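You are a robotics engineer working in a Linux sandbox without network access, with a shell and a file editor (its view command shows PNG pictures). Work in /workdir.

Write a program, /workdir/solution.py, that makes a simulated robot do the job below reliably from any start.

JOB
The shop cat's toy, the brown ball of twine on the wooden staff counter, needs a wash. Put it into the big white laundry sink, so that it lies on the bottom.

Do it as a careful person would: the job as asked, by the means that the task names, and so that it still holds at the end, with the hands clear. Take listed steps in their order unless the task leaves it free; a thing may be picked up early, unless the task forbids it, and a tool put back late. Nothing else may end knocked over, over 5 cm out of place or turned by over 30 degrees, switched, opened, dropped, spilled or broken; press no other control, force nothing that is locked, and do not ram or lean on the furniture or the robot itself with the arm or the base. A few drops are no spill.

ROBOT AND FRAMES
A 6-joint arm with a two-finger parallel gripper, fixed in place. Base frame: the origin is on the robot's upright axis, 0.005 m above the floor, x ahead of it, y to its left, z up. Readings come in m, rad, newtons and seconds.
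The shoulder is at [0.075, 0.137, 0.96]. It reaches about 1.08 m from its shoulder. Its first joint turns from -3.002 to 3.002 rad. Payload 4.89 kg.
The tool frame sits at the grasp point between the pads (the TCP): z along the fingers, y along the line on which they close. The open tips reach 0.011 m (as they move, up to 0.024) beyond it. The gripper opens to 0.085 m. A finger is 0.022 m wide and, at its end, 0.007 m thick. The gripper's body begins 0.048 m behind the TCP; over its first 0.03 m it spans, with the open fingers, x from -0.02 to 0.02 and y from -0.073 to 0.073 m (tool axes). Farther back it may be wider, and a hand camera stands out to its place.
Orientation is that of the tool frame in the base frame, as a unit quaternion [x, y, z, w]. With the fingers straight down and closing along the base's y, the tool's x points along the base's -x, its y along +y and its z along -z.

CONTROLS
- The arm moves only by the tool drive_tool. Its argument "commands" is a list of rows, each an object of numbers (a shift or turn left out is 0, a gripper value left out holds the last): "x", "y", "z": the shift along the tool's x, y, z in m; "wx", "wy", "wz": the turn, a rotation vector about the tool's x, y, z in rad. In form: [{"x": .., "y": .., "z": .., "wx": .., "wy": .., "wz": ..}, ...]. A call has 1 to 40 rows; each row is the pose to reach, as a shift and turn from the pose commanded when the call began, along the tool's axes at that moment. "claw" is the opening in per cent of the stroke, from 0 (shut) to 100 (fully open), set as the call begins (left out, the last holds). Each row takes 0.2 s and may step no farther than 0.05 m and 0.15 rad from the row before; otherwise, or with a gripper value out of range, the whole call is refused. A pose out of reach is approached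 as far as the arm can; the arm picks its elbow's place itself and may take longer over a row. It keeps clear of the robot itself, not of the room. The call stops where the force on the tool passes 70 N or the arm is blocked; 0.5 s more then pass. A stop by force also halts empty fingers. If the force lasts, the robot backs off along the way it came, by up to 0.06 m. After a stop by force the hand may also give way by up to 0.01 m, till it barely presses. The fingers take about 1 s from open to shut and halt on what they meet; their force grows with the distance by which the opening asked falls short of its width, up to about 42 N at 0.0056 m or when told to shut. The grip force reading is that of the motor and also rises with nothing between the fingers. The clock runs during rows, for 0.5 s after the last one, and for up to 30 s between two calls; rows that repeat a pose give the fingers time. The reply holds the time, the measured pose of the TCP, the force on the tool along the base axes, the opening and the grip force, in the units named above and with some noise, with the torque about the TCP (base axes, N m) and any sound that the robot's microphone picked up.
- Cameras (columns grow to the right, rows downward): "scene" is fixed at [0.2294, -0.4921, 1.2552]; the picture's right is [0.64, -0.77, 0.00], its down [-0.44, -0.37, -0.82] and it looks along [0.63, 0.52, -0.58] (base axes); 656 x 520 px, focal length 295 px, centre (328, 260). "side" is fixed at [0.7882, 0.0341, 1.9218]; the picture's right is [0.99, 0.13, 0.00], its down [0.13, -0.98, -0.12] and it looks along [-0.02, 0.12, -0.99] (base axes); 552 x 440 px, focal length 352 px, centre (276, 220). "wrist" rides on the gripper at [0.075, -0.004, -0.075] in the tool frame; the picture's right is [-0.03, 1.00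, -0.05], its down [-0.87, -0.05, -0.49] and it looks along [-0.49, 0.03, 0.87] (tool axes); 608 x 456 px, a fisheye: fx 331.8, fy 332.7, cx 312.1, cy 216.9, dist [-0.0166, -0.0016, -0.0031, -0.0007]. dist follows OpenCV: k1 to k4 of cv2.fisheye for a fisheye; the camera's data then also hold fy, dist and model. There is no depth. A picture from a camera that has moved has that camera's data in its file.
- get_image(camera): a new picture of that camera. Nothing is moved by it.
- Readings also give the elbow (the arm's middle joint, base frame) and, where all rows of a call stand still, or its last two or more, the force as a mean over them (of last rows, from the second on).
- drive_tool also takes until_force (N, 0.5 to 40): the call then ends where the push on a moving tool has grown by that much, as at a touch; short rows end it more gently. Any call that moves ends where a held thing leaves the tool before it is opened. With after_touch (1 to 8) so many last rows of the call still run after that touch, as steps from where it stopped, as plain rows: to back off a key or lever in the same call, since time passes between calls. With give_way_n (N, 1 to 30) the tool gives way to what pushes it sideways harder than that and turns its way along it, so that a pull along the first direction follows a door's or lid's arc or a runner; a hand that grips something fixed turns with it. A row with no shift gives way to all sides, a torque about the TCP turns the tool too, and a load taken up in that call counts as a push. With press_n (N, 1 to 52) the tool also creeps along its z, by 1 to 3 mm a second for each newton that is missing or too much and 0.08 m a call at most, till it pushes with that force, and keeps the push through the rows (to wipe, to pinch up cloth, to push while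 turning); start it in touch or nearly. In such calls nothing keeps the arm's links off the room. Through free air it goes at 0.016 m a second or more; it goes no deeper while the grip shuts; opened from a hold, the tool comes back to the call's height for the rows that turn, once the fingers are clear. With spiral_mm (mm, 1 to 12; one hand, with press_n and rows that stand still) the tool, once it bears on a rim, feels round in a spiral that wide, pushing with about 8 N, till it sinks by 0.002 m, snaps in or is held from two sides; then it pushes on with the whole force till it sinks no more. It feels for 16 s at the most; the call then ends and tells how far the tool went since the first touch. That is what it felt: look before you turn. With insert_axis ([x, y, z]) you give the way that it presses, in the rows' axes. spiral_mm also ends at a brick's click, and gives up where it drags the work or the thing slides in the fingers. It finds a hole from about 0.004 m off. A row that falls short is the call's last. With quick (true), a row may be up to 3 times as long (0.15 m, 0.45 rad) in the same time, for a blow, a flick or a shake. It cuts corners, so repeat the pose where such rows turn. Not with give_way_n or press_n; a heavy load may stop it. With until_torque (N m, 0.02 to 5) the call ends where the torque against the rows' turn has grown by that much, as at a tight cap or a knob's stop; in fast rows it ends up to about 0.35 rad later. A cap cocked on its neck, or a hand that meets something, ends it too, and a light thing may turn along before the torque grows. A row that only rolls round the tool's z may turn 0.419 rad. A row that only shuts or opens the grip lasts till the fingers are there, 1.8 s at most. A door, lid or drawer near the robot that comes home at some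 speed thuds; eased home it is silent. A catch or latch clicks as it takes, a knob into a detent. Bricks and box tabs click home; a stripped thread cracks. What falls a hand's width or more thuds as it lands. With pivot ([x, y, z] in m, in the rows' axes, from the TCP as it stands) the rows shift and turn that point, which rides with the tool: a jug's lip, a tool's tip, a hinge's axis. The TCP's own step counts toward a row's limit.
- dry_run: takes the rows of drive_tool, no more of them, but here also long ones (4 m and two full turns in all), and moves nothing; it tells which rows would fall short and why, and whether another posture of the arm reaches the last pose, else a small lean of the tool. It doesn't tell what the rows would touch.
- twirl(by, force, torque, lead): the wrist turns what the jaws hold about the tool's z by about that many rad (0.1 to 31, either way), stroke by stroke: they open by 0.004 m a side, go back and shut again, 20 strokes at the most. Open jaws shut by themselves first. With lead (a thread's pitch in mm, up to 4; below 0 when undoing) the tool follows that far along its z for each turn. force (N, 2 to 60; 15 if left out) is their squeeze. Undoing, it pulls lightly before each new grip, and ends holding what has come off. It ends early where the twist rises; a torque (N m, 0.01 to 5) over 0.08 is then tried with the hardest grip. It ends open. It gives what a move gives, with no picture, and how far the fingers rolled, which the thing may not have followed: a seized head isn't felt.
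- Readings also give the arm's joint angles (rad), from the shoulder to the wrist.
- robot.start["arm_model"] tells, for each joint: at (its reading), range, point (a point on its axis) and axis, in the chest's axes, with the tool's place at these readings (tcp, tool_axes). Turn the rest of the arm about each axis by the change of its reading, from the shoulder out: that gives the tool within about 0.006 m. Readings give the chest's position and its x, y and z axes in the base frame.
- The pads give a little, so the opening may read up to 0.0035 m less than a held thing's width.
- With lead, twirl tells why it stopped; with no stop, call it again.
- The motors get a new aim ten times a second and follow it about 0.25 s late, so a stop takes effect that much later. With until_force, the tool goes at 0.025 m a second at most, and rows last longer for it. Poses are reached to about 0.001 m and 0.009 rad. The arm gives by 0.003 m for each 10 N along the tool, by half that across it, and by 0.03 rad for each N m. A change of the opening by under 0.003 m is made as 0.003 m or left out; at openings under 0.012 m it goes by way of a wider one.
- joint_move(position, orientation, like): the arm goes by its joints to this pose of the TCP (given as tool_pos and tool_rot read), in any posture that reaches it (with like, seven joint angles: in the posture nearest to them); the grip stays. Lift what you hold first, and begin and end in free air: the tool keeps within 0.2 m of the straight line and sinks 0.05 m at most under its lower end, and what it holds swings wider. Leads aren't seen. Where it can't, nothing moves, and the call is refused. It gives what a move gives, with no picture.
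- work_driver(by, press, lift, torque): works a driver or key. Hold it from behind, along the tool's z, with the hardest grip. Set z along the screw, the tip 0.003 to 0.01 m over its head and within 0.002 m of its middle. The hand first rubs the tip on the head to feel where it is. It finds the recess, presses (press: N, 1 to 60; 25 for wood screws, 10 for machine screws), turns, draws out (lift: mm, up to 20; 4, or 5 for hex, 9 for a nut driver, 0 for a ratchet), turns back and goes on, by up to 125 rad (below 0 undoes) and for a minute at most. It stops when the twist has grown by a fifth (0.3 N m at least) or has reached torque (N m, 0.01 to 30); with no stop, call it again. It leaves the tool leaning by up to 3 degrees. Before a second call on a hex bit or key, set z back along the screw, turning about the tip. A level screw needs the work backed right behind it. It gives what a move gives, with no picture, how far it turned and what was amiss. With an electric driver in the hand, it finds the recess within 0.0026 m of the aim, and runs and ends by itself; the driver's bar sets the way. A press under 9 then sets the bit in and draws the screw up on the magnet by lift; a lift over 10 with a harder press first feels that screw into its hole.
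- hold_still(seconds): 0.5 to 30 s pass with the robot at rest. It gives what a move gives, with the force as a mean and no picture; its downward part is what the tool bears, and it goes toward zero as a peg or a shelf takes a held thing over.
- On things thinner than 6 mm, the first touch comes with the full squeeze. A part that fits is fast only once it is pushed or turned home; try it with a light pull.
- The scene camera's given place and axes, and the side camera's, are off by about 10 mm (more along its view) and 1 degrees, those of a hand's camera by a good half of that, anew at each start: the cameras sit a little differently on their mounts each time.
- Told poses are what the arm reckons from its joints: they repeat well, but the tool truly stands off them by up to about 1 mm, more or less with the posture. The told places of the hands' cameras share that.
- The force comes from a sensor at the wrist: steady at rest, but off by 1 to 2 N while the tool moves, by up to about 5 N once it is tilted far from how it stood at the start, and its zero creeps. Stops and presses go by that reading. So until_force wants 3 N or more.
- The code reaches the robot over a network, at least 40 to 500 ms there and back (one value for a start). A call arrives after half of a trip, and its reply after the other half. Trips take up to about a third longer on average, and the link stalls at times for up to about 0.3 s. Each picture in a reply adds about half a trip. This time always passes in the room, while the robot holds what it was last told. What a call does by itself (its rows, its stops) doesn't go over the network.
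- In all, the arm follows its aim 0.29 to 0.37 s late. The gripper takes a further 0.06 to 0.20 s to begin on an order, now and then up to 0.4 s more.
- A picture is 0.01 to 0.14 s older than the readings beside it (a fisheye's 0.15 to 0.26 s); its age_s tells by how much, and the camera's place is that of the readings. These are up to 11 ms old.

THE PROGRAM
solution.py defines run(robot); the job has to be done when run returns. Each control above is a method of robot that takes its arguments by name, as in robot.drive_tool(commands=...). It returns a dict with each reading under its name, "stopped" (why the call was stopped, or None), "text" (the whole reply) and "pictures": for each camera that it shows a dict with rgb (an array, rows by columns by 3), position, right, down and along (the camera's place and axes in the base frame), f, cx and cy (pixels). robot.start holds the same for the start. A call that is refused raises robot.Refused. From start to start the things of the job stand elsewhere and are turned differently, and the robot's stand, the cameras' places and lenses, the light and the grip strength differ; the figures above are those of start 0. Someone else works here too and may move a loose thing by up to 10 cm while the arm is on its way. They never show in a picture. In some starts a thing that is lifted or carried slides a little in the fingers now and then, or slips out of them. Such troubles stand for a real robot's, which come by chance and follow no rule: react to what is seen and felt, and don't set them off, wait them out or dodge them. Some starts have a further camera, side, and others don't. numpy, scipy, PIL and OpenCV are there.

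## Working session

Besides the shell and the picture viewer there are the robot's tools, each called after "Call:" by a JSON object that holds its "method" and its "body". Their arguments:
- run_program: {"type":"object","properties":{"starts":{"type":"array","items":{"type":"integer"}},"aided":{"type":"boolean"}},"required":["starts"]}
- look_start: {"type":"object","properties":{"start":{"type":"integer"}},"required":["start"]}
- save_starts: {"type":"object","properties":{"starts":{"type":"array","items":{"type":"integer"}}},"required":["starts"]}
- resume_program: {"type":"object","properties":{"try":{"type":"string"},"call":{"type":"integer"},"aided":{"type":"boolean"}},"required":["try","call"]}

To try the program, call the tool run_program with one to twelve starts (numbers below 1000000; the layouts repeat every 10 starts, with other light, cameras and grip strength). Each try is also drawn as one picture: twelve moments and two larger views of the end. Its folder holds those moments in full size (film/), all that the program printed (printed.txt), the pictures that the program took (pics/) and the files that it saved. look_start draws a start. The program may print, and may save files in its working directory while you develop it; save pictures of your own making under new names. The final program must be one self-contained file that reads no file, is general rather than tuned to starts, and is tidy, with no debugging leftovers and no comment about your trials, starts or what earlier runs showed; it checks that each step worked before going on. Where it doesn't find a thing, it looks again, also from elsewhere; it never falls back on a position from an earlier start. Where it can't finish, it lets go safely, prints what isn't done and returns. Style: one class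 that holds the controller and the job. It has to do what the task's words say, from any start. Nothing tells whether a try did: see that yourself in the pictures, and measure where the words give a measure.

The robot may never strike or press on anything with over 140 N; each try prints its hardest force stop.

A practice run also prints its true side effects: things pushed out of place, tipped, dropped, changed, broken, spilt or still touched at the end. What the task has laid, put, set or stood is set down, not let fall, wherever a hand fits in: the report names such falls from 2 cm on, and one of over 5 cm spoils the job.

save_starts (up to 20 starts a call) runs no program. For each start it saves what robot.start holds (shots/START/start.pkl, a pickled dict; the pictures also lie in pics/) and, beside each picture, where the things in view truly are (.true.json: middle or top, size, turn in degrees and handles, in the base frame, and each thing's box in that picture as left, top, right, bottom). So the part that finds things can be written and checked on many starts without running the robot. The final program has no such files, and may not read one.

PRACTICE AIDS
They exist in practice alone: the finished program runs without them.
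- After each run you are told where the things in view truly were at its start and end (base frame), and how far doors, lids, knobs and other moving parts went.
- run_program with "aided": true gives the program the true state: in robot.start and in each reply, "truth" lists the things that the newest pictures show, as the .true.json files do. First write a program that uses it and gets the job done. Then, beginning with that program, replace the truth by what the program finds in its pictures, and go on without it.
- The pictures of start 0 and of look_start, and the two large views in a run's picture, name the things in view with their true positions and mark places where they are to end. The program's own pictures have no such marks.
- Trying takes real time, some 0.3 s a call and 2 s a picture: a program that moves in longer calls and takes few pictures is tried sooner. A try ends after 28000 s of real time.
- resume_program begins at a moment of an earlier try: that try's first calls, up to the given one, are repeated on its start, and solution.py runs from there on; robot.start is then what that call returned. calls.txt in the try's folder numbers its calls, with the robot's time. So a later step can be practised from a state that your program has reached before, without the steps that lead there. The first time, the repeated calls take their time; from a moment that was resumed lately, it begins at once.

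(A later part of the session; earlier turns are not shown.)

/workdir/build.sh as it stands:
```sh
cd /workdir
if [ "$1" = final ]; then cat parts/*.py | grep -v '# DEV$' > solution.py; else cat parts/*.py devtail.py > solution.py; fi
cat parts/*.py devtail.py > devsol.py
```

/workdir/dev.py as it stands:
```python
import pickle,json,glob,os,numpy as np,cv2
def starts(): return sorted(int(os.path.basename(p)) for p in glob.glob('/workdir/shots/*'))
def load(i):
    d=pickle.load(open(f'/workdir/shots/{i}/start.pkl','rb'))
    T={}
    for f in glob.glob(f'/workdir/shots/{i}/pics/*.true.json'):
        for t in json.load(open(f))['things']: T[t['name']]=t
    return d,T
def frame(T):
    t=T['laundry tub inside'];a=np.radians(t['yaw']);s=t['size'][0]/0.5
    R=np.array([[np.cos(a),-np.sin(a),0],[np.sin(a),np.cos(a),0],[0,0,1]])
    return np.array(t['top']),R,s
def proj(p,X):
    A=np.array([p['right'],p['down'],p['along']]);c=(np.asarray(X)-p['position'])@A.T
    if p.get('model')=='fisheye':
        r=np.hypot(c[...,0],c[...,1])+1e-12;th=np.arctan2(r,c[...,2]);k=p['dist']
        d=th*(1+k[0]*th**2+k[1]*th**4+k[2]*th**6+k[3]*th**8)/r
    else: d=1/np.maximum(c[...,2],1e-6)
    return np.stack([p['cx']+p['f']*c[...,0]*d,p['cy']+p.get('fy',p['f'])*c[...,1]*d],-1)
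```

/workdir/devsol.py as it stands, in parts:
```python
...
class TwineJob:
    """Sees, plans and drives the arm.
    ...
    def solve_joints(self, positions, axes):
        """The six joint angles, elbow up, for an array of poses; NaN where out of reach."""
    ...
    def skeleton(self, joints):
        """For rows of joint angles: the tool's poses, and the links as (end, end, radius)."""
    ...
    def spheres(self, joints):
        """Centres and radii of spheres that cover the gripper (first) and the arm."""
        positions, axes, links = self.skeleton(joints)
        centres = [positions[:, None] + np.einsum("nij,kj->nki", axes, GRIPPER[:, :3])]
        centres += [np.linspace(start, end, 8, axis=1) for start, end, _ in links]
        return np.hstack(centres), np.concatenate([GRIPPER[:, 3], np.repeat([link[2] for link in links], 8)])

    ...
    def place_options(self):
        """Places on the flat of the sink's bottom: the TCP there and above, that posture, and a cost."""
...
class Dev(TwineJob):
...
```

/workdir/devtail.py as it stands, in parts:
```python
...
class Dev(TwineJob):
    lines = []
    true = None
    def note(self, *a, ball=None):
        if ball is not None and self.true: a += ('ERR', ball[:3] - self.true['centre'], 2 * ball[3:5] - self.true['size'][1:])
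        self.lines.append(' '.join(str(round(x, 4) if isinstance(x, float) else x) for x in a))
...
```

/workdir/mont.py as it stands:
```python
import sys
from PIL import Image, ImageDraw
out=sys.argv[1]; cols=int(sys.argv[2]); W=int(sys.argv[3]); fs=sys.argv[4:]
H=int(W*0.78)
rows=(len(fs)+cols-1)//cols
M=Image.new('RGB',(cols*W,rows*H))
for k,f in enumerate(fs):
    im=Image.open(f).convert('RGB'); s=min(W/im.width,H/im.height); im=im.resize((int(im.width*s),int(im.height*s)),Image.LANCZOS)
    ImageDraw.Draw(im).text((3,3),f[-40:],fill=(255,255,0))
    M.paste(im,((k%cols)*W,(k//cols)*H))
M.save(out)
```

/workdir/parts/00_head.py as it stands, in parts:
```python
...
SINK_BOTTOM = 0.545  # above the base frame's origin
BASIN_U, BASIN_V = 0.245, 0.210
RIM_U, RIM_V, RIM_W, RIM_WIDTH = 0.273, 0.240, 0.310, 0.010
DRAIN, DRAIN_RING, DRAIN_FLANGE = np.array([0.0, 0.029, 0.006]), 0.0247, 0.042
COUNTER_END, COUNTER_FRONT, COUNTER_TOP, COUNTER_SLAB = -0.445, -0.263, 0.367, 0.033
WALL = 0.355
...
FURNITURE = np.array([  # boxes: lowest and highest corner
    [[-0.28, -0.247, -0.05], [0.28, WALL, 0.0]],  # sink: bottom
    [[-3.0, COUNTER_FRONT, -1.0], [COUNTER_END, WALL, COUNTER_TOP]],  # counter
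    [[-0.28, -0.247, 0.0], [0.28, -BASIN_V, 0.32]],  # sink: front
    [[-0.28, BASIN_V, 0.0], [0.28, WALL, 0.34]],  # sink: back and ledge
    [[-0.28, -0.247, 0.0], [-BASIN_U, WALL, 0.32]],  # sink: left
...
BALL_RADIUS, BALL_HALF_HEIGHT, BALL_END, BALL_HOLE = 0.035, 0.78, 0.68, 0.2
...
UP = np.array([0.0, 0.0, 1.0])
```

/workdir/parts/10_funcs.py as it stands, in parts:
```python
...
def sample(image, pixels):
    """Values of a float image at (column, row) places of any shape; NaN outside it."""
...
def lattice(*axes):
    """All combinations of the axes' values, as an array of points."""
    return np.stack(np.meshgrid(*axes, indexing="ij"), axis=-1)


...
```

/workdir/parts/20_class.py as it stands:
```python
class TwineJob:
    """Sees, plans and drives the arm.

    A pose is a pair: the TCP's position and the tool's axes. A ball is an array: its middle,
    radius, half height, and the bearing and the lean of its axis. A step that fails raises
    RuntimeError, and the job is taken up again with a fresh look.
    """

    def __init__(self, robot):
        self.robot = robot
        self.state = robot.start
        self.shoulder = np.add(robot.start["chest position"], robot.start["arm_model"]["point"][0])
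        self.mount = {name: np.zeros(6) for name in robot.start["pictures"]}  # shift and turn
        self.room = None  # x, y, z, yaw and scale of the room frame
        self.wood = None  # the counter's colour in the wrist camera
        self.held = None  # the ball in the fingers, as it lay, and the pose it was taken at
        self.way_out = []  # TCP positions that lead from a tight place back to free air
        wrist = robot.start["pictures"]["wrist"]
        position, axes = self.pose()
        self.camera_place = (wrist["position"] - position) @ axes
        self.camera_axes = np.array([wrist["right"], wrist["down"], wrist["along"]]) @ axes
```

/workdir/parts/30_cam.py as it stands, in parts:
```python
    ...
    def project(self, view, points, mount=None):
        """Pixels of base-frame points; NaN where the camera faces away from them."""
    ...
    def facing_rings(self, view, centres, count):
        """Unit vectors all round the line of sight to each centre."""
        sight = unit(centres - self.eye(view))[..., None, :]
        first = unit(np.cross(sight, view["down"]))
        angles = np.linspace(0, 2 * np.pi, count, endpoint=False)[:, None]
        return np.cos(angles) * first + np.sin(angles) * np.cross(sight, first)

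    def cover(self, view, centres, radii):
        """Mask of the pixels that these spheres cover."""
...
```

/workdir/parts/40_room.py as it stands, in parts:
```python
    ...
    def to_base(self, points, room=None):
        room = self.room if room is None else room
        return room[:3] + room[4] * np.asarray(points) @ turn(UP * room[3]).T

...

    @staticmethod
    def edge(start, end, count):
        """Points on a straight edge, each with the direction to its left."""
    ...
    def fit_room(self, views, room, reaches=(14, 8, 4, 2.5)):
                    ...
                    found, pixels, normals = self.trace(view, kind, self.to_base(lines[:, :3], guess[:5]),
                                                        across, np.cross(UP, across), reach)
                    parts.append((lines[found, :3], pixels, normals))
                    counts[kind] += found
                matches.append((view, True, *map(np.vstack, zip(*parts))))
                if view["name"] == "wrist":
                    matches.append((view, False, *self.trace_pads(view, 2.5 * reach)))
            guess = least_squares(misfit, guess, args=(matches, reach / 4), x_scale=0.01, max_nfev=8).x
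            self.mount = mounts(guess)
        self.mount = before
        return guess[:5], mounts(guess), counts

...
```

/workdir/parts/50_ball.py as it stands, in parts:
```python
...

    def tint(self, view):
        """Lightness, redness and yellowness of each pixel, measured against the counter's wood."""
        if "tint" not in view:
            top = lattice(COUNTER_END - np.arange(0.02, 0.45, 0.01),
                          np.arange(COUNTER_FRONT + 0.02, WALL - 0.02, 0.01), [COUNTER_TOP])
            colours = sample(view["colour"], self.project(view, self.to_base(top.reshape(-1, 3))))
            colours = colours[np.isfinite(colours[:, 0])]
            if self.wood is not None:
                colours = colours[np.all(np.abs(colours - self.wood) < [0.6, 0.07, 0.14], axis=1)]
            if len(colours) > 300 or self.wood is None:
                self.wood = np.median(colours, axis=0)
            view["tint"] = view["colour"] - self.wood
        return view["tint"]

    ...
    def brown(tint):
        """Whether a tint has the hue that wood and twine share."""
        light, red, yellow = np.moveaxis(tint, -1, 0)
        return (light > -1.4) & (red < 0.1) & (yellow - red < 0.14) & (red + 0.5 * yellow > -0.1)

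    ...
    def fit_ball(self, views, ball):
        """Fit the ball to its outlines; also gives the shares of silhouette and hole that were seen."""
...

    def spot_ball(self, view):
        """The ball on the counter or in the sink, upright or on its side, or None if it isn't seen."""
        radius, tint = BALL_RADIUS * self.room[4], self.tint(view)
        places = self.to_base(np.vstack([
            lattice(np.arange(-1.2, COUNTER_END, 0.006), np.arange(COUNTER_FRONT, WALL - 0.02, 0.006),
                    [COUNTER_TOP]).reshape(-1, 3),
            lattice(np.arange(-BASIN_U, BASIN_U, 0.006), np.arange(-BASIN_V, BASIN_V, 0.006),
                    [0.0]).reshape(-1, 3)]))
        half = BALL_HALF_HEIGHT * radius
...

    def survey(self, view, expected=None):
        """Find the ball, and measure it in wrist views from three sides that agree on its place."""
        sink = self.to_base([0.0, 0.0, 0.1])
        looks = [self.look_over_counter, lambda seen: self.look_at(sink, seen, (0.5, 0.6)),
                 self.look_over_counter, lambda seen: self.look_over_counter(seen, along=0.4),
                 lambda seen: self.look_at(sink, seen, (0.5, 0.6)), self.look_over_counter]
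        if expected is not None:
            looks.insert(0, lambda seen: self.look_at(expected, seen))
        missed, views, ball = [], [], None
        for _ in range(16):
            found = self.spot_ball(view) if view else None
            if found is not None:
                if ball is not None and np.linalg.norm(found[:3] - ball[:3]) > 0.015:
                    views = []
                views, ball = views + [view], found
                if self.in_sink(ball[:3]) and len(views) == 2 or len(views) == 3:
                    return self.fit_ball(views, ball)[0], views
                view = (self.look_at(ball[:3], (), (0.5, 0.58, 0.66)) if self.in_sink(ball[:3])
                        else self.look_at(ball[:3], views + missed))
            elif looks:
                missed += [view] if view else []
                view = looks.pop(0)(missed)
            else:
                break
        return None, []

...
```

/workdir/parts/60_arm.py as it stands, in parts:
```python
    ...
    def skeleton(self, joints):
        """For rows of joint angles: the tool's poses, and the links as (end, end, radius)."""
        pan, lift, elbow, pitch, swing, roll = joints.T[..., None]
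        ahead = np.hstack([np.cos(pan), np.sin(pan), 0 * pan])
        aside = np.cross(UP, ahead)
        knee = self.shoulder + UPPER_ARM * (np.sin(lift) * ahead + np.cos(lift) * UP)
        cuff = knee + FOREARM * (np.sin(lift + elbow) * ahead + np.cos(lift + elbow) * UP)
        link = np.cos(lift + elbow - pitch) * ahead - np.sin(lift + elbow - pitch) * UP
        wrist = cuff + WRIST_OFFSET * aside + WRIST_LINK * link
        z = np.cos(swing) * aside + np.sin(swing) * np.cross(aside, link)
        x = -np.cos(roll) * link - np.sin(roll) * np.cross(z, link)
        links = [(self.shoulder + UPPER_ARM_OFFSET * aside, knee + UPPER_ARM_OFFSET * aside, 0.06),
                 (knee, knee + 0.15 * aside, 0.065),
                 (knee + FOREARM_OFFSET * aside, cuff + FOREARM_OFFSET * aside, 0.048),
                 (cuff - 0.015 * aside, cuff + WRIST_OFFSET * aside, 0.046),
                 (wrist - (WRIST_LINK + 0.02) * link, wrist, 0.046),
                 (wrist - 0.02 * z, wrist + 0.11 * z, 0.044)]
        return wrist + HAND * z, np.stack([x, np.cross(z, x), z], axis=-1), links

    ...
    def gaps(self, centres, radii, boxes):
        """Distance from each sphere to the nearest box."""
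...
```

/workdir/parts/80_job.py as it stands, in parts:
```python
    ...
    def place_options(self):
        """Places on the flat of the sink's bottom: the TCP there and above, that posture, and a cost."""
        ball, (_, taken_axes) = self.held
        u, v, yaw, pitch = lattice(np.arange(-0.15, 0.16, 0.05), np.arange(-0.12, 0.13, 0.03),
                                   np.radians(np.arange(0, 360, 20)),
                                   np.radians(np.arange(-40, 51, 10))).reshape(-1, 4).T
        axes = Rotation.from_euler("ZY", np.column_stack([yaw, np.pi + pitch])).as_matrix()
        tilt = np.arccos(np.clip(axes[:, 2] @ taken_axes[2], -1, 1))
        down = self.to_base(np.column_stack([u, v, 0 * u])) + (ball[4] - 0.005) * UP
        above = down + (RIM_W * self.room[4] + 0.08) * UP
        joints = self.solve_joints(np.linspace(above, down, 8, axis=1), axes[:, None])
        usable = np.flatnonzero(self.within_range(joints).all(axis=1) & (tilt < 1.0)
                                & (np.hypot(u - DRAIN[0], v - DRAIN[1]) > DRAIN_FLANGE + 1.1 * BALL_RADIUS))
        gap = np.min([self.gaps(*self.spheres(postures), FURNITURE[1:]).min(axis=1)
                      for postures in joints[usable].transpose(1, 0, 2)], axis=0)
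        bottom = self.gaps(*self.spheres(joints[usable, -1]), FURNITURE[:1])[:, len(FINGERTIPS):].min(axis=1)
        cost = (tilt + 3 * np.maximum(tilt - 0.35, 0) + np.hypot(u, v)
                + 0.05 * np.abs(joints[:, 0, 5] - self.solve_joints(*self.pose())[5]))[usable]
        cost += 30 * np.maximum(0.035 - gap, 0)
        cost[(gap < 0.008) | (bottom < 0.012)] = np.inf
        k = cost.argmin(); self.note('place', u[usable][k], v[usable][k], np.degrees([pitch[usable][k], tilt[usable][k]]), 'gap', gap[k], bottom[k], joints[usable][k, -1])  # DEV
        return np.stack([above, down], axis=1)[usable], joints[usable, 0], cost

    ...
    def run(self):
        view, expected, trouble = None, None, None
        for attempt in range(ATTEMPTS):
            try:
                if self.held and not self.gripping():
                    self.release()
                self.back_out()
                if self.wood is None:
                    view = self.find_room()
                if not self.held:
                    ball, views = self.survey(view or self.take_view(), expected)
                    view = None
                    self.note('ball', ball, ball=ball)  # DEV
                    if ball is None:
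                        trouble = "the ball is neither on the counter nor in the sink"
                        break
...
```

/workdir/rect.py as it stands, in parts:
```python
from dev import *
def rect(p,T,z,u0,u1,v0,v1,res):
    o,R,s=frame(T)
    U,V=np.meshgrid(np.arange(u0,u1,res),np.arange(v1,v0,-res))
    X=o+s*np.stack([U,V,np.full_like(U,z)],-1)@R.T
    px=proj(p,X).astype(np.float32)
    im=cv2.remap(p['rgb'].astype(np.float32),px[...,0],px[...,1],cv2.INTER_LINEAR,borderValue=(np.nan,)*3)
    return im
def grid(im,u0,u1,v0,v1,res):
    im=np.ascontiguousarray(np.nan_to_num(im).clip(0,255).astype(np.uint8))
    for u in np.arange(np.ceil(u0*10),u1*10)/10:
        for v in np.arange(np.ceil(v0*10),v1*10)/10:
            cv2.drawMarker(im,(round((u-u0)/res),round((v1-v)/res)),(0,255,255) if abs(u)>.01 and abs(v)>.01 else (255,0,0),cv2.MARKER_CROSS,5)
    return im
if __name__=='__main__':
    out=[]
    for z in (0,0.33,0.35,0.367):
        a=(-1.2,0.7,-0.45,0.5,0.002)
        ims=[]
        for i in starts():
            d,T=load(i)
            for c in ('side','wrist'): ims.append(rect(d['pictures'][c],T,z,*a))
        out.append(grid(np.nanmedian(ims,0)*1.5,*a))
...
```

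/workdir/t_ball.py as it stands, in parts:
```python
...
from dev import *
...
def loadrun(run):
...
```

```bash
cd /workdir; cat > t_pix.py <<'E'
from t_ball import *
np.set_printoptions(precision=2)
for run in sys.argv[1:]:
    J,V,TT=loadrun(run)
    for k,(v,T) in enumerate(zip(V,TT)):
        if v['name']!='wrist' or 'ball of twine' not in T or k in (0,8,9,10,11): continue
        tb=T['ball of twine'];m=J.cover(v,np.array([tb['centre']]),0.38*tb['size'][0])
        t=J.tint(v);m&=np.isfinite(t[...,0])
        if m.sum()>20: print(k,'wood',np.exp([J.wood[0]+J.wood[1],J.wood[0],J.wood[0]-J.wood[2]]).round()-14,'ball',np.median(v['rgb'][m],0),*np.percentile(t[m],[10,50,90],0),'finger',v['rgb'][400:420,130:160].mean((0,1)))
E
python3 t_pix.py runs/003_start0 runs/003_start3
```

```text
room err [-0. -0. -0.  0.  0.] [ 0.    0.01 -0.    0.   -0.01 -0.  ]
1 wood [156. 135.  78.] ball [86. 72. 41.] [-0.74  0.01 -0.06] [-0.55  0.03 -0.02] [-0.49  0.05 -0.  ] finger [26.15 25.26 18.08]
2 wood [126. 108.  62.] ball [55. 45. 26.] [-1.03 -0.   -0.11] [-0.73  0.01 -0.07] [-0.63  0.05  0.02] finger [21.98 20.22 12.19]
3 wood [146. 128.  75.] ball [71. 58. 32.] [-0.98 -0.01 -0.13] [-0.68  0.03 -0.05] [-0.42  0.07  0.04] finger [16.97 15.8   9.48]
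4 wood [112.  95.  54.] ball [65. 54. 30.] [-0.8  -0.01 -0.09] [-0.47  0.   -0.04] [-0.37  0.02 -0.01] finger [24.26 22.52 13.97]
5 wood [122. 104.  59.] ball [61. 50. 28.] [-0.81 -0.01 -0.09] [-0.61  0.02 -0.03] [-0.49  0.04  0.01] finger [28.83 25.51 14.4 ]
7 wood [119. 101.  58.] ball [55. 45. 24.] [-0.88 -0.02 -0.13] [-0.67  0.02 -0.04] [-0.58  0.03 -0.  ] finger [24.49 21.34 12.26]
12 wood [119. 101.  58.] ball [38. 33. 19.] [-1.13 -0.08 -0.22] [-0.9  -0.05 -0.14] [-0.65 -0.04 -0.12] finger [15.89 17.35 13.02]
13 wood [119. 101.  58.] ball [76. 70. 50.] [-0.8  -0.08 -0.23] [-0.33 -0.07 -0.21] [-0.2  -0.03 -0.11] finger [21.44 22.   17.12]
14 wood [119. 101.  58.] ball [81. 72. 49.] [-0.96 -0.06 -0.19] [-0.29 -0.05 -0.17] [-0.26 -0.05 -0.15] finger [22.18 21.57 15.06]
room err [-0.  0. -0.  0.  0.] [-0.   -0.   -0.    0.01  0.    0.01]
1 wood [138. 107.  72.] ball [77. 58. 36.] [-0.7  -0.01 -0.02] [-0.53  0.01  0.01] [-0.47  0.02  0.03] finger [132.13 119.61  92.  ]
2 wood [133. 103.  68.] ball [71. 54. 34.] [-0.84 -0.01 -0.03] [-0.55 -0.   -0.  ] [-0.46  0.01  0.03] finger [66.36 51.12 34.28]
3 wood [137. 106.  71.] ball [67. 50. 31.] [-0.92 -0.02 -0.04] [-0.63 -0.01  0.  ] [-0.58  0.02  0.04] finger [62.34 57.16 46.69]
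4 wood [105.  80.  52.] ball [69. 52. 34.] [-0.95 -0.03 -0.06] [-0.35 -0.01 -0.04] [-0.33 -0.01 -0.02] finger [92.72 77.8  50.95]
5 wood [103.  78.  50.] ball [50. 38. 25.] [-0.89 -0.05 -0.11] [-0.57 -0.03 -0.07] [-0.43  0.01  0.04] finger [69.21 51.33 32.2 ]
7 wood [109.  83.  54.] ball [34. 24. 12.] [-1.01 -0.02 -0.03] [-0.94 -0.01  0.02] [-0.84  0.02  0.04] finger [58.33 48.07 29.52]
```

```bash
cd /workdir; cat > ed.py <<'E'
def sub(f,a,b):
    f='/workdir/parts/'+f;s=open(f).read();assert s.count(a)==1,(f,a,s.count(a));open(f,'w').write(s.replace(a,b))
def between(f,a,b,new):
    f='/workdir/parts/'+f;s=open(f).read();i=s.index(a);j=s.index(b,i) if b else len(s);open(f,'w').write(s[:i]+new+s[j:])
E
python3 - <<'E'
from ed import *
between('50_ball.py','    def tint(','    @staticmethod\n    def brown','''    def surface(self, sink, cell):
        """Points all over the sink's bottom or the free part of the counter's top."""
        if sink:
            grid = lattice(np.arange(-BASIN_U, BASIN_U, cell), np.arange(-BASIN_V, BASIN_V, cell), [0.0])
        else:
            grid = lattice(COUNTER_END - np.arange(cell, 0.7, cell),
                           np.arange(COUNTER_FRONT + cell, WALL - 0.02, cell), [COUNTER_TOP])
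        points = self.to_base(grid.reshape(-1, 3))
        return points[self.gaps(points + 0.02 * UP, 0.0, FURNITURE) > 0]

    def tint(self, view, sink=False):
        """Lightness, redness and yellowness of each pixel, measured against those of the wood.

        Exposure and cast change from picture to picture, so each one supplies its own reference:
        the wood itself, or the sink's white with the usual difference added.
        """
        colours = sample(view["colour"], self.project(view, self.surface(sink, 0.01)))
        colours = colours[np.isfinite(colours[:, 0])]
        if len(colours) < 100:
            return np.full_like(view["colour"], np.nan)
        return view["colour"] - np.median(colours, axis=0) - sink * np.float32([0.0, 0.14, 0.18])

''')
between('50_ball.py','    def spot_ball(','    def survey(','''    def ball_candidates(self, view, tint, places):
        """The few places where something round, brown and darker than its ground seems to lie."""
        radius = BALL_RADIUS * self.room[4]
        centres = places + BALL_HALF_HEIGHT * radius * UP
        tops = centres + BALL_HALF_HEIGHT * radius * UP
        ring = radius * self.facing_rings(view, centres, 16)
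        core, inner, outer, hole, end = (
            sample(tint, self.project(view, middles[:, None] + part * ring))
            for middles, part in ((centres, 0.4), (centres, 0.75), (centres, 1.2), (tops, 0.0), (tops, 0.4)))
        contrast = np.maximum(outer[..., 0] - inner[..., 0], (inner - outer)[..., 1:].sum(axis=-1))
        seen = np.maximum(np.isfinite(contrast).sum(axis=1), 12)
        score = np.nansum(self.brown(inner) * np.clip(contrast / 0.25, 0, 1), axis=1) / seen
        score += 0.5 * np.mean(self.brown(end) * np.nan_to_num(np.clip((end - hole)[..., 0], 0, 1)), axis=1)
        score *= self.brown(core).mean(axis=1)
        for _ in range(3):
            if score.max() > 0.45:
                self.top = score.max()  # DEV
                place = places[score.argmax()]
                score[np.linalg.norm(places - place, axis=1) < 1.5 * radius] = 0
                yield place

    def spot_ball(self, view):
        """The ball on the counter or in the sink, upright or on its side, or None if it isn't seen."""
        radius = BALL_RADIUS * self.room[4]
        half = BALL_HALF_HEIGHT * radius
        best, best_support = None, 0.0
        for sink in (False, True):
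            tint = self.tint(view, sink)
            for place in self.ball_candidates(view, tint, self.surface(sink, 0.006)):
                fits = [self.fit_ball([view], np.array([*place + half * UP, radius, half, 0, 0]))]
                if fits[0][1] + fits[0][2] < 1.5:
                    fits += [self.fit_ball([view], np.array([*place + radius * UP, radius, half, bearing, np.pi / 2]))
                             for bearing in np.arange(6) * np.pi / 6]
                for ball, outline, hole in fits:
                    body = tint[self.cover(view, ball[None, :3], 0.8 * ball[3]) & np.isfinite(tint[..., 0])]
                    if abs(ball[3] / radius - 1) > 0.2 or outline < 0.8 - 0.3 * hole or len(body) < 100:
                        continue
                    twine = np.mean(self.brown(body) & (sink | (body[:, 0] < -0.2)))
                    self.cands.append((ball, sink, self.top, outline, hole, twine, *np.median(body, 0), *np.subtract(*np.percentile(body, [85, 15], 0))))  # DEV
                    if twine > 0.8 and outline + 0.5 * hole + twine > best_support:
                        best, best_support = ball, outline + 0.5 * hole + twine
        return best

''')
sub('20_class.py','''        self.wood = None  # the counter's colour in the wrist camera
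''','''        self.calibrated = False
''')
sub('80_job.py','if self.wood is None:','if not self.calibrated:')
sub('40_room.py','''                self.mount = mount
''','''                self.mount, self.calibrated = mount, True
''')
E
sed -i 's/^    lines = \[\]/    lines = []; cands = []/' devtail.py; sed -i '/J.tint(V\[1\])/d' t_ball.py; sh build.sh; python3 t_ball.py runs/003_start0 | tail -4
```

```text
7 0.5 (array([ 0.0003, -0.0001, -0.0004]), array([0.0019, 0.0014]), 0.0)
12 0.2 (array([ 0.0006,  0.0001, -0.0004]), array([0.0019, 0.0017]), 0.0)
13 0.1 None
14 0.1 None
```

Call:
{"method": "run_program", "body": {"starts": [1,4,6,7], "aided": true}}

```text
start 1: the program ran to its end; ended at 80 s after 36 calls; force stops 0; side effects: none; picture: runs/004_start1/film.png
truly, at the start (base frame, m): ball of twine middle [0.528, 0.929, 1.011], turned -1.0 degrees; laundry tub inside top [0.614, 0.409, 0.586], turned -93.0 degrees
truly, at the end (base frame, m): ball of twine middle [0.548, 0.356, 0.616], turned 180.0 degrees; laundry tub inside top [0.614, 0.409, 0.586], turned -93.0 degrees; tap spout middle [0.853, 0.395, 1.205], turned to 0.0 degrees (shut 0.0, open 60.0); cold tap middle [0.932, 0.322, 0.992], turned to -0.0 degrees (shut 0.0, open 85.0); hot tap middle [0.939, 0.458, 0.992], turned to 0.0 degrees (shut 0.0, open 85.0)
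truly, parts that move: tap spout turns from 0 (shut) to 60 (open) degrees: 0 at the start, 0 to 0 on the way, 0 at the end; cold tap turns from 0 (shut) to 85 (open) degrees: -0 at the start, -0 to -0 on the way, -0 at the end; hot tap turns from 0 (shut) to 85 (open) degrees: 0 at the start, 0 to 0 on the way, 0 at the end
Done: the ball of twine lies on the bottom of the sink.

start 4: the program ran to its end; ended at 176 s after 63 calls; force stops 0; side effects: none; picture: runs/004_start4/film.png
truly, at the start (base frame, m): ball of twine middle [0.726, 0.042, 0.88], turned -47.0 degrees; laundry tub inside top [0.478, -0.506, 0.509], turned -134.0 degrees; sponge middle [0.783, -0.023, 0.868]
truly, at the end (base frame, m): ball of twine middle [0.52, -0.419, 0.535], turned -166.0 degrees; laundry tub inside top [0.478, -0.506, 0.509], turned -134.0 degrees; tap spout middle [0.628, -0.651, 1.049], turned to 0.0 degrees (shut 0.0, open 60.0); hot tap middle [0.721, -0.659, 0.864], turned to 0.0 degrees (shut 0.0, open 85.0); cold tap middle [0.639, -0.744, 0.864], turned to -0.0 degrees (shut 0.0, open 85.0)
truly, parts that move: tap spout turns from 0 (shut) to 60 (open) degrees: 0 at the start, 0 to 0 on the way, 0 at the end; kettle switch turns from 0 (shut) to 14 (open) degrees: 0 at the start, 0 to 0 on the way, 0 at the end; cold tap turns from 0 (shut) to 85 (open) degrees: -0 at the start, -0 to -0 on the way, -0 at the end; hot tap turns from 0 (shut) to 85 (open) degrees: 0 at the start, 0 to 0 on the way, 0 at the end; kettle lid turns from 0 (shut) to 82 (open) degrees: -0 at the start, -0 to -0 on the way, -0 at the end; tumble dryer water tank slides from 0 (shut) to 186 (open) mm: 0 at the start, 0 to 0 on the way, 0 at the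 end
Done: the ball of twine lies on the bottom of the sink.

start 6: the program ran to its end; ended at 86 s after 33 calls; force stops 0; side effects: none; picture: runs/004_start6/film.png
truly, at the start (base frame, m): ball of twine middle [0.926, -0.165, 1.01], turned 179.0 degrees; laundry tub inside top [0.499, -0.625, 0.587], turned -133.0 degrees
truly, at the end (base frame, m): ball of twine middle [0.587, -0.486, 0.616], turned -65.0 degrees; laundry tub inside top [0.499, -0.625, 0.587], turned -133.0 degrees; tap spout middle [0.673, -0.788, 1.205], turned to 0.0 degrees (shut 0.0, open 60.0); cold tap middle [0.688, -0.895, 0.993], turned to -0.0 degrees (shut 0.0, open 85.0)
truly, parts that move: kettle switch turns from 0 (shut) to 14 (open) degrees: 0 at the start, 0 to 0 on the way, 0 at the end; kettle lid turns from 0 (shut) to 82 (open) degrees: -0 at the start, -0 to -0 on the way, -0 at the end; tap spout turns from 0 (shut) to 60 (open) degrees: 0 at the start, 0 to 0 on the way, 0 at the end; hot tap turns from 0 (shut) to 85 (open) degrees: 0 at the start, 0 to 0 on the way, 0 at the end; cold tap turns from 0 (shut) to 85 (open) degrees: -0 at the start, -0 to -0 on the way, -0 at the end; tumble dryer water tank slides from 0 (shut) to 213 (open) mm: 0 at the start, 0 to 0 on the way, 0 at the end
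Done: the ball of twine lies on the bottom of the sink.

start 7: the program ran to its end; ended at 72 s after 30 calls; force stops 0; side effects: none; picture: runs/004_start7/film.png
truly, at the start (base frame, m): ball of twine middle [0.955, -0.19, 0.915], turned 57.0 degrees; laundry tub inside top [0.479, -0.589, 0.531], turned -140.0 degrees; sponge middle [0.846, -0.121, 0.905]
truly, at the end (base frame, m): ball of twine middle [0.955, -0.19, 0.915], turned 57.0 degrees; laundry tub inside top [0.479, -0.589, 0.531], turned -140.0 degrees; mug middle [1.036, -0.287, 0.936], turned -97.0 degrees; mug middle [1.158, -0.273, 0.936], turned -166.0 degrees; sponge middle [0.846, -0.121, 0.905]
truly, parts that move: tap spout turns from 0 (shut) to 60 (open) degrees: 0 at the start, 0 to 0 on the way, 0 at the end; kettle lid turns from 0 (shut) to 82 (open) degrees: -0 at the start, -0 to -0 on the way, -0 at the end; kettle switch turns from 0 (shut) to 14 (open) degrees: 0 at the start, 0 to 0 on the way, 0 at the end; cold tap turns from 0 (shut) to 85 (open) degrees: -0 at the start, -0 to -0 on the way, -0 at the end; hot tap turns from 0 (shut) to 85 (open) degrees: 0 at the start, 0 to 0 on the way, 0 at the end
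Not done: the ball of twine is not in the sink; the ball is neither on the counter nor in the sink.
```

```bash
cd /workdir; for s in 1 4 6; do grep -E '^(ball|grasp|check|place|release)' runs/004_start$s/notes.txt | cut -c1-170; done; grep -c pic runs/004_start4/notes.txt; python3 mont.py v/m.png 4 400 $(ls runs/004_start7/pics/*wrist.png | sed -n 3,6p) $(ls runs/004_start4/pics/*wrist.png | sed -n 3,10p)
```

```text
ball [ 0.5276  0.9296  1.0097  0.039   0.0312 -0.0086  0.    ] ERR [-0.0004  0.0006 -0.0013] [0.002  0.0035]
grasp [260.  50.   0.] 0.0 tips body loose [0.0167 0.0456 0.0489] [0.8874 1.1861 0.4518 2.4432 1.1883 2.7973]
check [-0.0002  0.001  -0.0017] 1.0 1.0 [0.0, 0.0, 0.0, 0.0]
check [-0.0001  0.0009 -0.0011] 0.9722 1.0 [0.0, 0.0, 0.0, 0.0, 0.0]
place 0.05 -0.06 [50.      0.2405] gap 0.0596 0.0394 [ 0.6245  1.1969  1.1988  1.6889  2.1344 -0.559 ]
release [0.0012 0.0009 0.0111]
ball [ 0.5495  0.3557  0.6109  0.0383  0.03   -2.2786  0.    ] ERR [ 0.0015 -0.0003 -0.0051] [0.0006 0.001 ]
ball [ 0.7261  0.0413  0.8796  0.0342  0.0272 -0.3072  0.    ] ERR [ 0.0001 -0.0007 -0.0004] [0.0005 0.0024]
grasp [110.   0.   0.] 0.0 tips body loose [0.0142 0.0592 0.0268] [-0.1403  0.5403  1.5752  2.1155  1.5708 -2.0602]
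check [-0.      0.0014 -0.0017] 1.0 1.0 [0.0, 0.0, 0.0, 0.0]
check [-0.0003  0.0018 -0.0009] 1.0 1.0 [0.0, 0.0, 0.0, 0.0, 0.0]
place -0.1 -0.03 [10.      9.8404] gap 0.0245 0.0524 [-0.9157  1.1427  1.5646  2.5596  1.6641 -0.5597]
release [-0.0004  0.0003  0.0136]
ball [ 0.5205 -0.4197  0.5338  0.0334  0.0265  0.5852  0.    ] ERR [ 0.0005 -0.0007 -0.0012] [-0.0011  0.001 ]
ball [ 0.9252 -0.1654  1.0111  0.0384  0.0306 -0.0032  0.    ] ERR [-0.0008 -0.0004  0.0011] [0.0017 0.0032]
grasp [350. -15.   0.] 0.0 tips body loose [0.0171 0.0575 0.0305] [-0.3547  0.8494  0.7757  1.8828  1.5244 -0.1741]
check [ 0.001   0.0005 -0.0017] 1.0 1.0 [0.0, 0.0, 0.0, 0.0]
check [ 0.001   0.0005 -0.0014] 1.0 1.0 [0.0, 0.0, 0.0, 0.0, 0.0]
place -0.15 -0.03 [-20.       5.1233] gap 0.0091 0.0452 [-0.9821  1.1489  1.1655  1.9928  1.4327 -2.7499]
release [-0.0001  0.      0.0104]
ball [ 0.5859 -0.4847  0.614   0.0379  0.0298 -1.9436  0.    ] ERR [-0.0011  0.0013 -0.002 ] [0.0009 0.0017]
18
```

View /workdir/v/m.png

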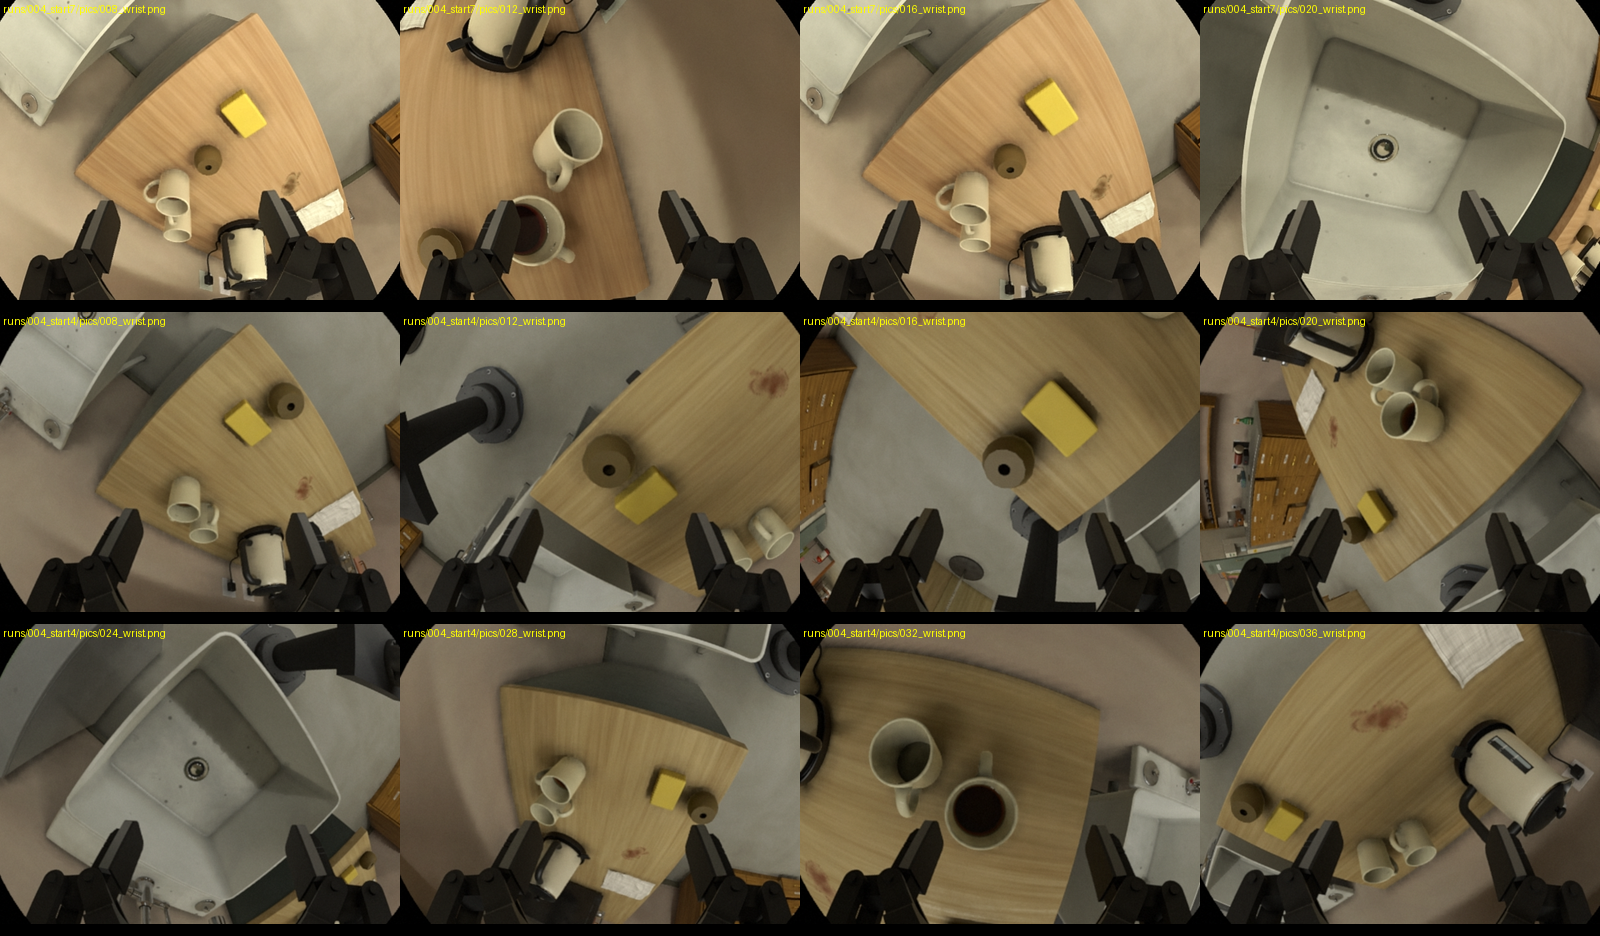

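```bash
cd /workdir; cat > t_place.py <<'E'
import sys,types,time
from dev import *
import devsol as S
from scipy.spatial.transform import Rotation
for i in range(10):
    d,T=load(i);o,R,s=frame(T);J=S.Dev(types.SimpleNamespace(start=d));J.room=np.r_[o,np.arctan2(R[1,0],R[0,0]),s]
    out=[]
    for p in (-30,-15,0,15,30,50,65):
        J.lines=[];J.held=(np.array([0,0,0,.035*s,.027*s,0,0]),(None,Rotation.from_euler('Y',np.pi+np.radians(p)).as_matrix()))
        t=time.time();sp,j,c=J.place_options();t=time.time()-t;k=c.argmin()
        ax=J.skeleton(j[k][None])[1][0];g=J.gaps(*J.spheres(J.solve_joints(np.linspace(*sp[k],20),ax)),S.FURNITURE[1:])
        out.append(f"{p}: tilt {np.degrees(np.arccos(min(1,ax[2]@J.held[1][1][2]))):.0f} gap {g.min()*1000:.0f} #{g.min(0).argmin()-len(S.GRIPPER)}")
    print(i,' | '.join(out),round(t,1))
E
python3 t_place.py
cat > steer.py <<'E'
def _spot(self, view):
    if self.true is None: return None
    t = self.true
    if t['tilt'] > 20 and t['tilt'] < 160: return TwineJob.spot_ball(self, view)
    return self.fit_ball([view], np.array([*t['centre'], t['size'][0] / 2, t['size'][2] / 2, 0, 0]))[0]
Dev.spot_ball = _spot
E
python3 - <<'E'
from t_ball import *
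from rect import grid
out=[]
for run in ('runs/004_start7','runs/004_start4'):
    J,V,TT=loadrun(run);v=V[0];a=(-.35,.35,-.3,.3,.001)
    U,W=np.meshgrid(np.arange(a[0],a[1],a[4]),np.arange(a[3],a[2],-a[4]))
    im=S.sample(v['rgb'].astype(np.float32),J.project(v,J.to_base(np.stack([U,W,0*U],-1))));im=np.nan_to_num(im)
    out.append(grid(im+4*(cv2.GaussianBlur(im,(0,0),1.5)-cv2.GaussianBlur(im,(0,0),8)),*a))
cv2.imwrite('v/m.png',np.hstack(out)[...,::-1])
E
```

```text
0 -30: tilt 0 gap 25 #22 | -15: tilt 5 gap 20 #40 | 0: tilt 10 gap 20 #22 | 15: tilt 5 gap 20 #22 | 30: tilt 0 gap 22 #-1 | 50: tilt 0 gap 12 #40 | 65: tilt 15 gap 12 #40 1.9
1 -30: tilt 0 gap 37 #19 | -15: tilt 5 gap 46 #32 | 0: tilt 0 gap 46 #24 | 15: tilt 5 gap 55 #32 | 30: tilt 0 gap 45 #24 | 50: tilt 0 gap 58 #24 | 65: tilt 15 gap 58 #24 1.7
2 -30: tilt 0 gap 30 #22 | -15: tilt 5 gap 29 #-1 | 0: tilt 10 gap 28 #40 | 15: tilt 5 gap 32 #22 | 30: tilt 0 gap 30 #22 | 50: tilt 10 gap 26 #40 | 65: tilt 15 gap 18 #40 1.9
3 -30: tilt 0 gap 13 #40 | -15: tilt 5 gap 16 #21 | 0: tilt 0 gap 13 #21 | 15: tilt 5 gap 16 #21 | 30: tilt 0 gap 14 #21 | 50: tilt 10 gap 14 #21 | 65: tilt 25 gap 14 #21 1.7
4 -30: tilt 0 gap 26 #22 | -15: tilt 5 gap 24 #40 | 0: tilt 10 gap 24 #22 | 15: tilt 5 gap 24 #22 | 30: tilt 0 gap 22 #22 | 50: tilt 10 gap 20 #32 | 65: tilt 15 gap 13 #40 1.8
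5 -30: tilt 0 gap 30 #40 | -15: tilt 5 gap 28 #40 | 0: tilt 10 gap 26 #40 | 15: tilt 5 gap 28 #40 | 30: tilt 0 gap 25 #40 | 50: tilt 10 gap 25 #40 | 65: tilt 25 gap 25 #40 1.9
6 -30: tilt 0 gap 10 #20 | -15: tilt 15 gap 10 #20 | 0: tilt 30 gap 10 #20 | 15: tilt 15 gap 10 #20 | 30: tilt 0 gap 10 #20 | 50: tilt 20 gap 10 #20 | 65: tilt 35 gap 10 #20 1.4
7 -30: tilt 0 gap 18 #21 | -15: tilt 5 gap 23 #21 | 0: tilt 0 gap 13 #39 | 15: tilt 5 gap 23 #21 | 30: tilt 0 gap 22 #21 | 50: tilt 10 gap 16 #21 | 65: tilt 25 gap 16 #21 1.8
8 -30: tilt 0 gap 13 #20 | -15: tilt 5 gap 9 #40 | 0: tilt 10 gap 10 #20 | 15: tilt 5 gap 12 #21 | 30: tilt 0 gap 13 #20 | 50: tilt 10 gap 9 #20 | 65: tilt 25 gap 9 #20 1.5
9 -30: tilt 0 gap 27 #40 | -15: tilt 5 gap 29 #21 | 0: tilt 10 gap 28 #22 | 15: tilt 5 gap 29 #21 | 30: tilt 0 gap 27 #-1 | 50: tilt 10 gap 22 #21 | 65: tilt 15 gap 15 #40 1.7
```

View /workdir/v/m.png

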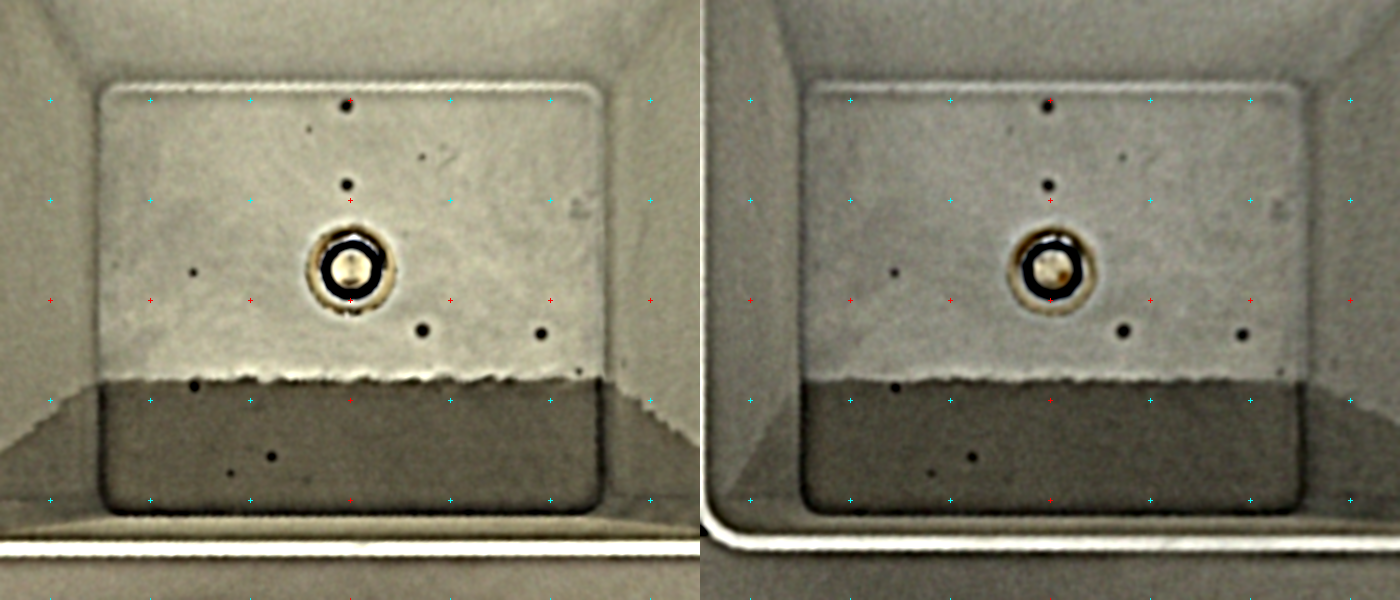

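```bash
cd /workdir; python3 - <<'E'
from ed import *
sub('00_head.py','BASIN_U, BASIN_V = 0.245, 0.210','BASIN_U, BASIN_V = 0.252, 0.218')
sub('00_head.py','0.0247, 0.042','0.0247, 0.045')
s=open('parts/00_head.py').read().replace(' 0.32]]',' 0.314]]').replace('[0.28, WALL, 0.34]','[0.28, WALL, 0.33]');open('parts/00_head.py','w').write(s)
sub('60_arm.py','aside, 0.048)','aside, 0.045)')
sub('80_job.py','(ball[4] - 0.005) * UP','ball[4] * UP')
E
sh build.sh; python3 t_place.py | cut -c1-200; cat steer.py >> solution.py
```

```text
0 -30: tilt 0 gap 33 #22 | -15: tilt 5 gap 32 #22 | 0: tilt 10 gap 29 #40 | 15: tilt 5 gap 32 #22 | 30: tilt 0 gap 32 #-1 | 50: tilt 10 gap 27 #21 | 65: tilt 15 gap 15 #40 1.8
1 -30: tilt 0 gap 46 #-3 | -15: tilt 5 gap 55 #32 | 0: tilt 0 gap 46 #24 | 15: tilt 5 gap 35 #24 | 30: tilt 0 gap 45 #24 | 50: tilt 0 gap 58 #24 | 65: tilt 15 gap 58 #24 1.6
2 -30: tilt 0 gap 35 #40 | -15: tilt 5 gap 33 #40 | 0: tilt 0 gap 32 #-9 | 15: tilt 5 gap 37 #22 | 30: tilt 0 gap 31 #40 | 50: tilt 10 gap 32 #40 | 65: tilt 15 gap 21 #21 2.1
3 -30: tilt 0 gap 26 #21 | -15: tilt 5 gap 23 #40 | 0: tilt 0 gap 16 #39 | 15: tilt 5 gap 24 #40 | 30: tilt 0 gap 26 #21 | 50: tilt 10 gap 25 #32 | 65: tilt 15 gap 11 #20 1.9
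4 -30: tilt 0 gap 33 #40 | -15: tilt 5 gap 30 #22 | 0: tilt 0 gap 29 #22 | 15: tilt 5 gap 33 #22 | 30: tilt 0 gap 31 #40 | 50: tilt 10 gap 30 #22 | 65: tilt 15 gap 20 #40 1.8
5 -30: tilt 0 gap 30 #40 | -15: tilt 5 gap 32 #22 | 0: tilt 0 gap 30 #22 | 15: tilt 5 gap 34 #22 | 30: tilt 0 gap 30 #40 | 50: tilt 20 gap 30 #40 | 65: tilt 15 gap 19 #21 2.1
6 -30: tilt 0 gap 19 #21 | -15: tilt 5 gap 22 #21 | 0: tilt 0 gap 14 #20 | 15: tilt 5 gap 22 #21 | 30: tilt 0 gap 23 #21 | 50: tilt 20 gap 23 #21 | 65: tilt 25 gap 15 #20 1.5
7 -30: tilt 0 gap 32 #22 | -15: tilt 5 gap 28 #21 | 0: tilt 10 gap 32 #21 | 15: tilt 5 gap 32 #21 | 30: tilt 0 gap 32 #22 | 50: tilt 20 gap 32 #22 | 65: tilt 15 gap 19 #21 1.9
8 -30: tilt 0 gap 21 #40 | -15: tilt 5 gap 22 #20 | 0: tilt 0 gap 17 #20 | 15: tilt 5 gap 27 #21 | 30: tilt 0 gap 21 #40 | 50: tilt 10 gap 17 #20 | 65: tilt 15 gap 8 #20 1.6
9 -30: tilt 0 gap 36 #40 | -15: tilt 5 gap 37 #40 | 0: tilt 0 gap 35 #-9 | 15: tilt 5 gap 35 #22 | 30: tilt 0 gap 36 #40 | 50: tilt 10 gap 38 #21 | 65: tilt 15 gap 24 #21 2.1
```

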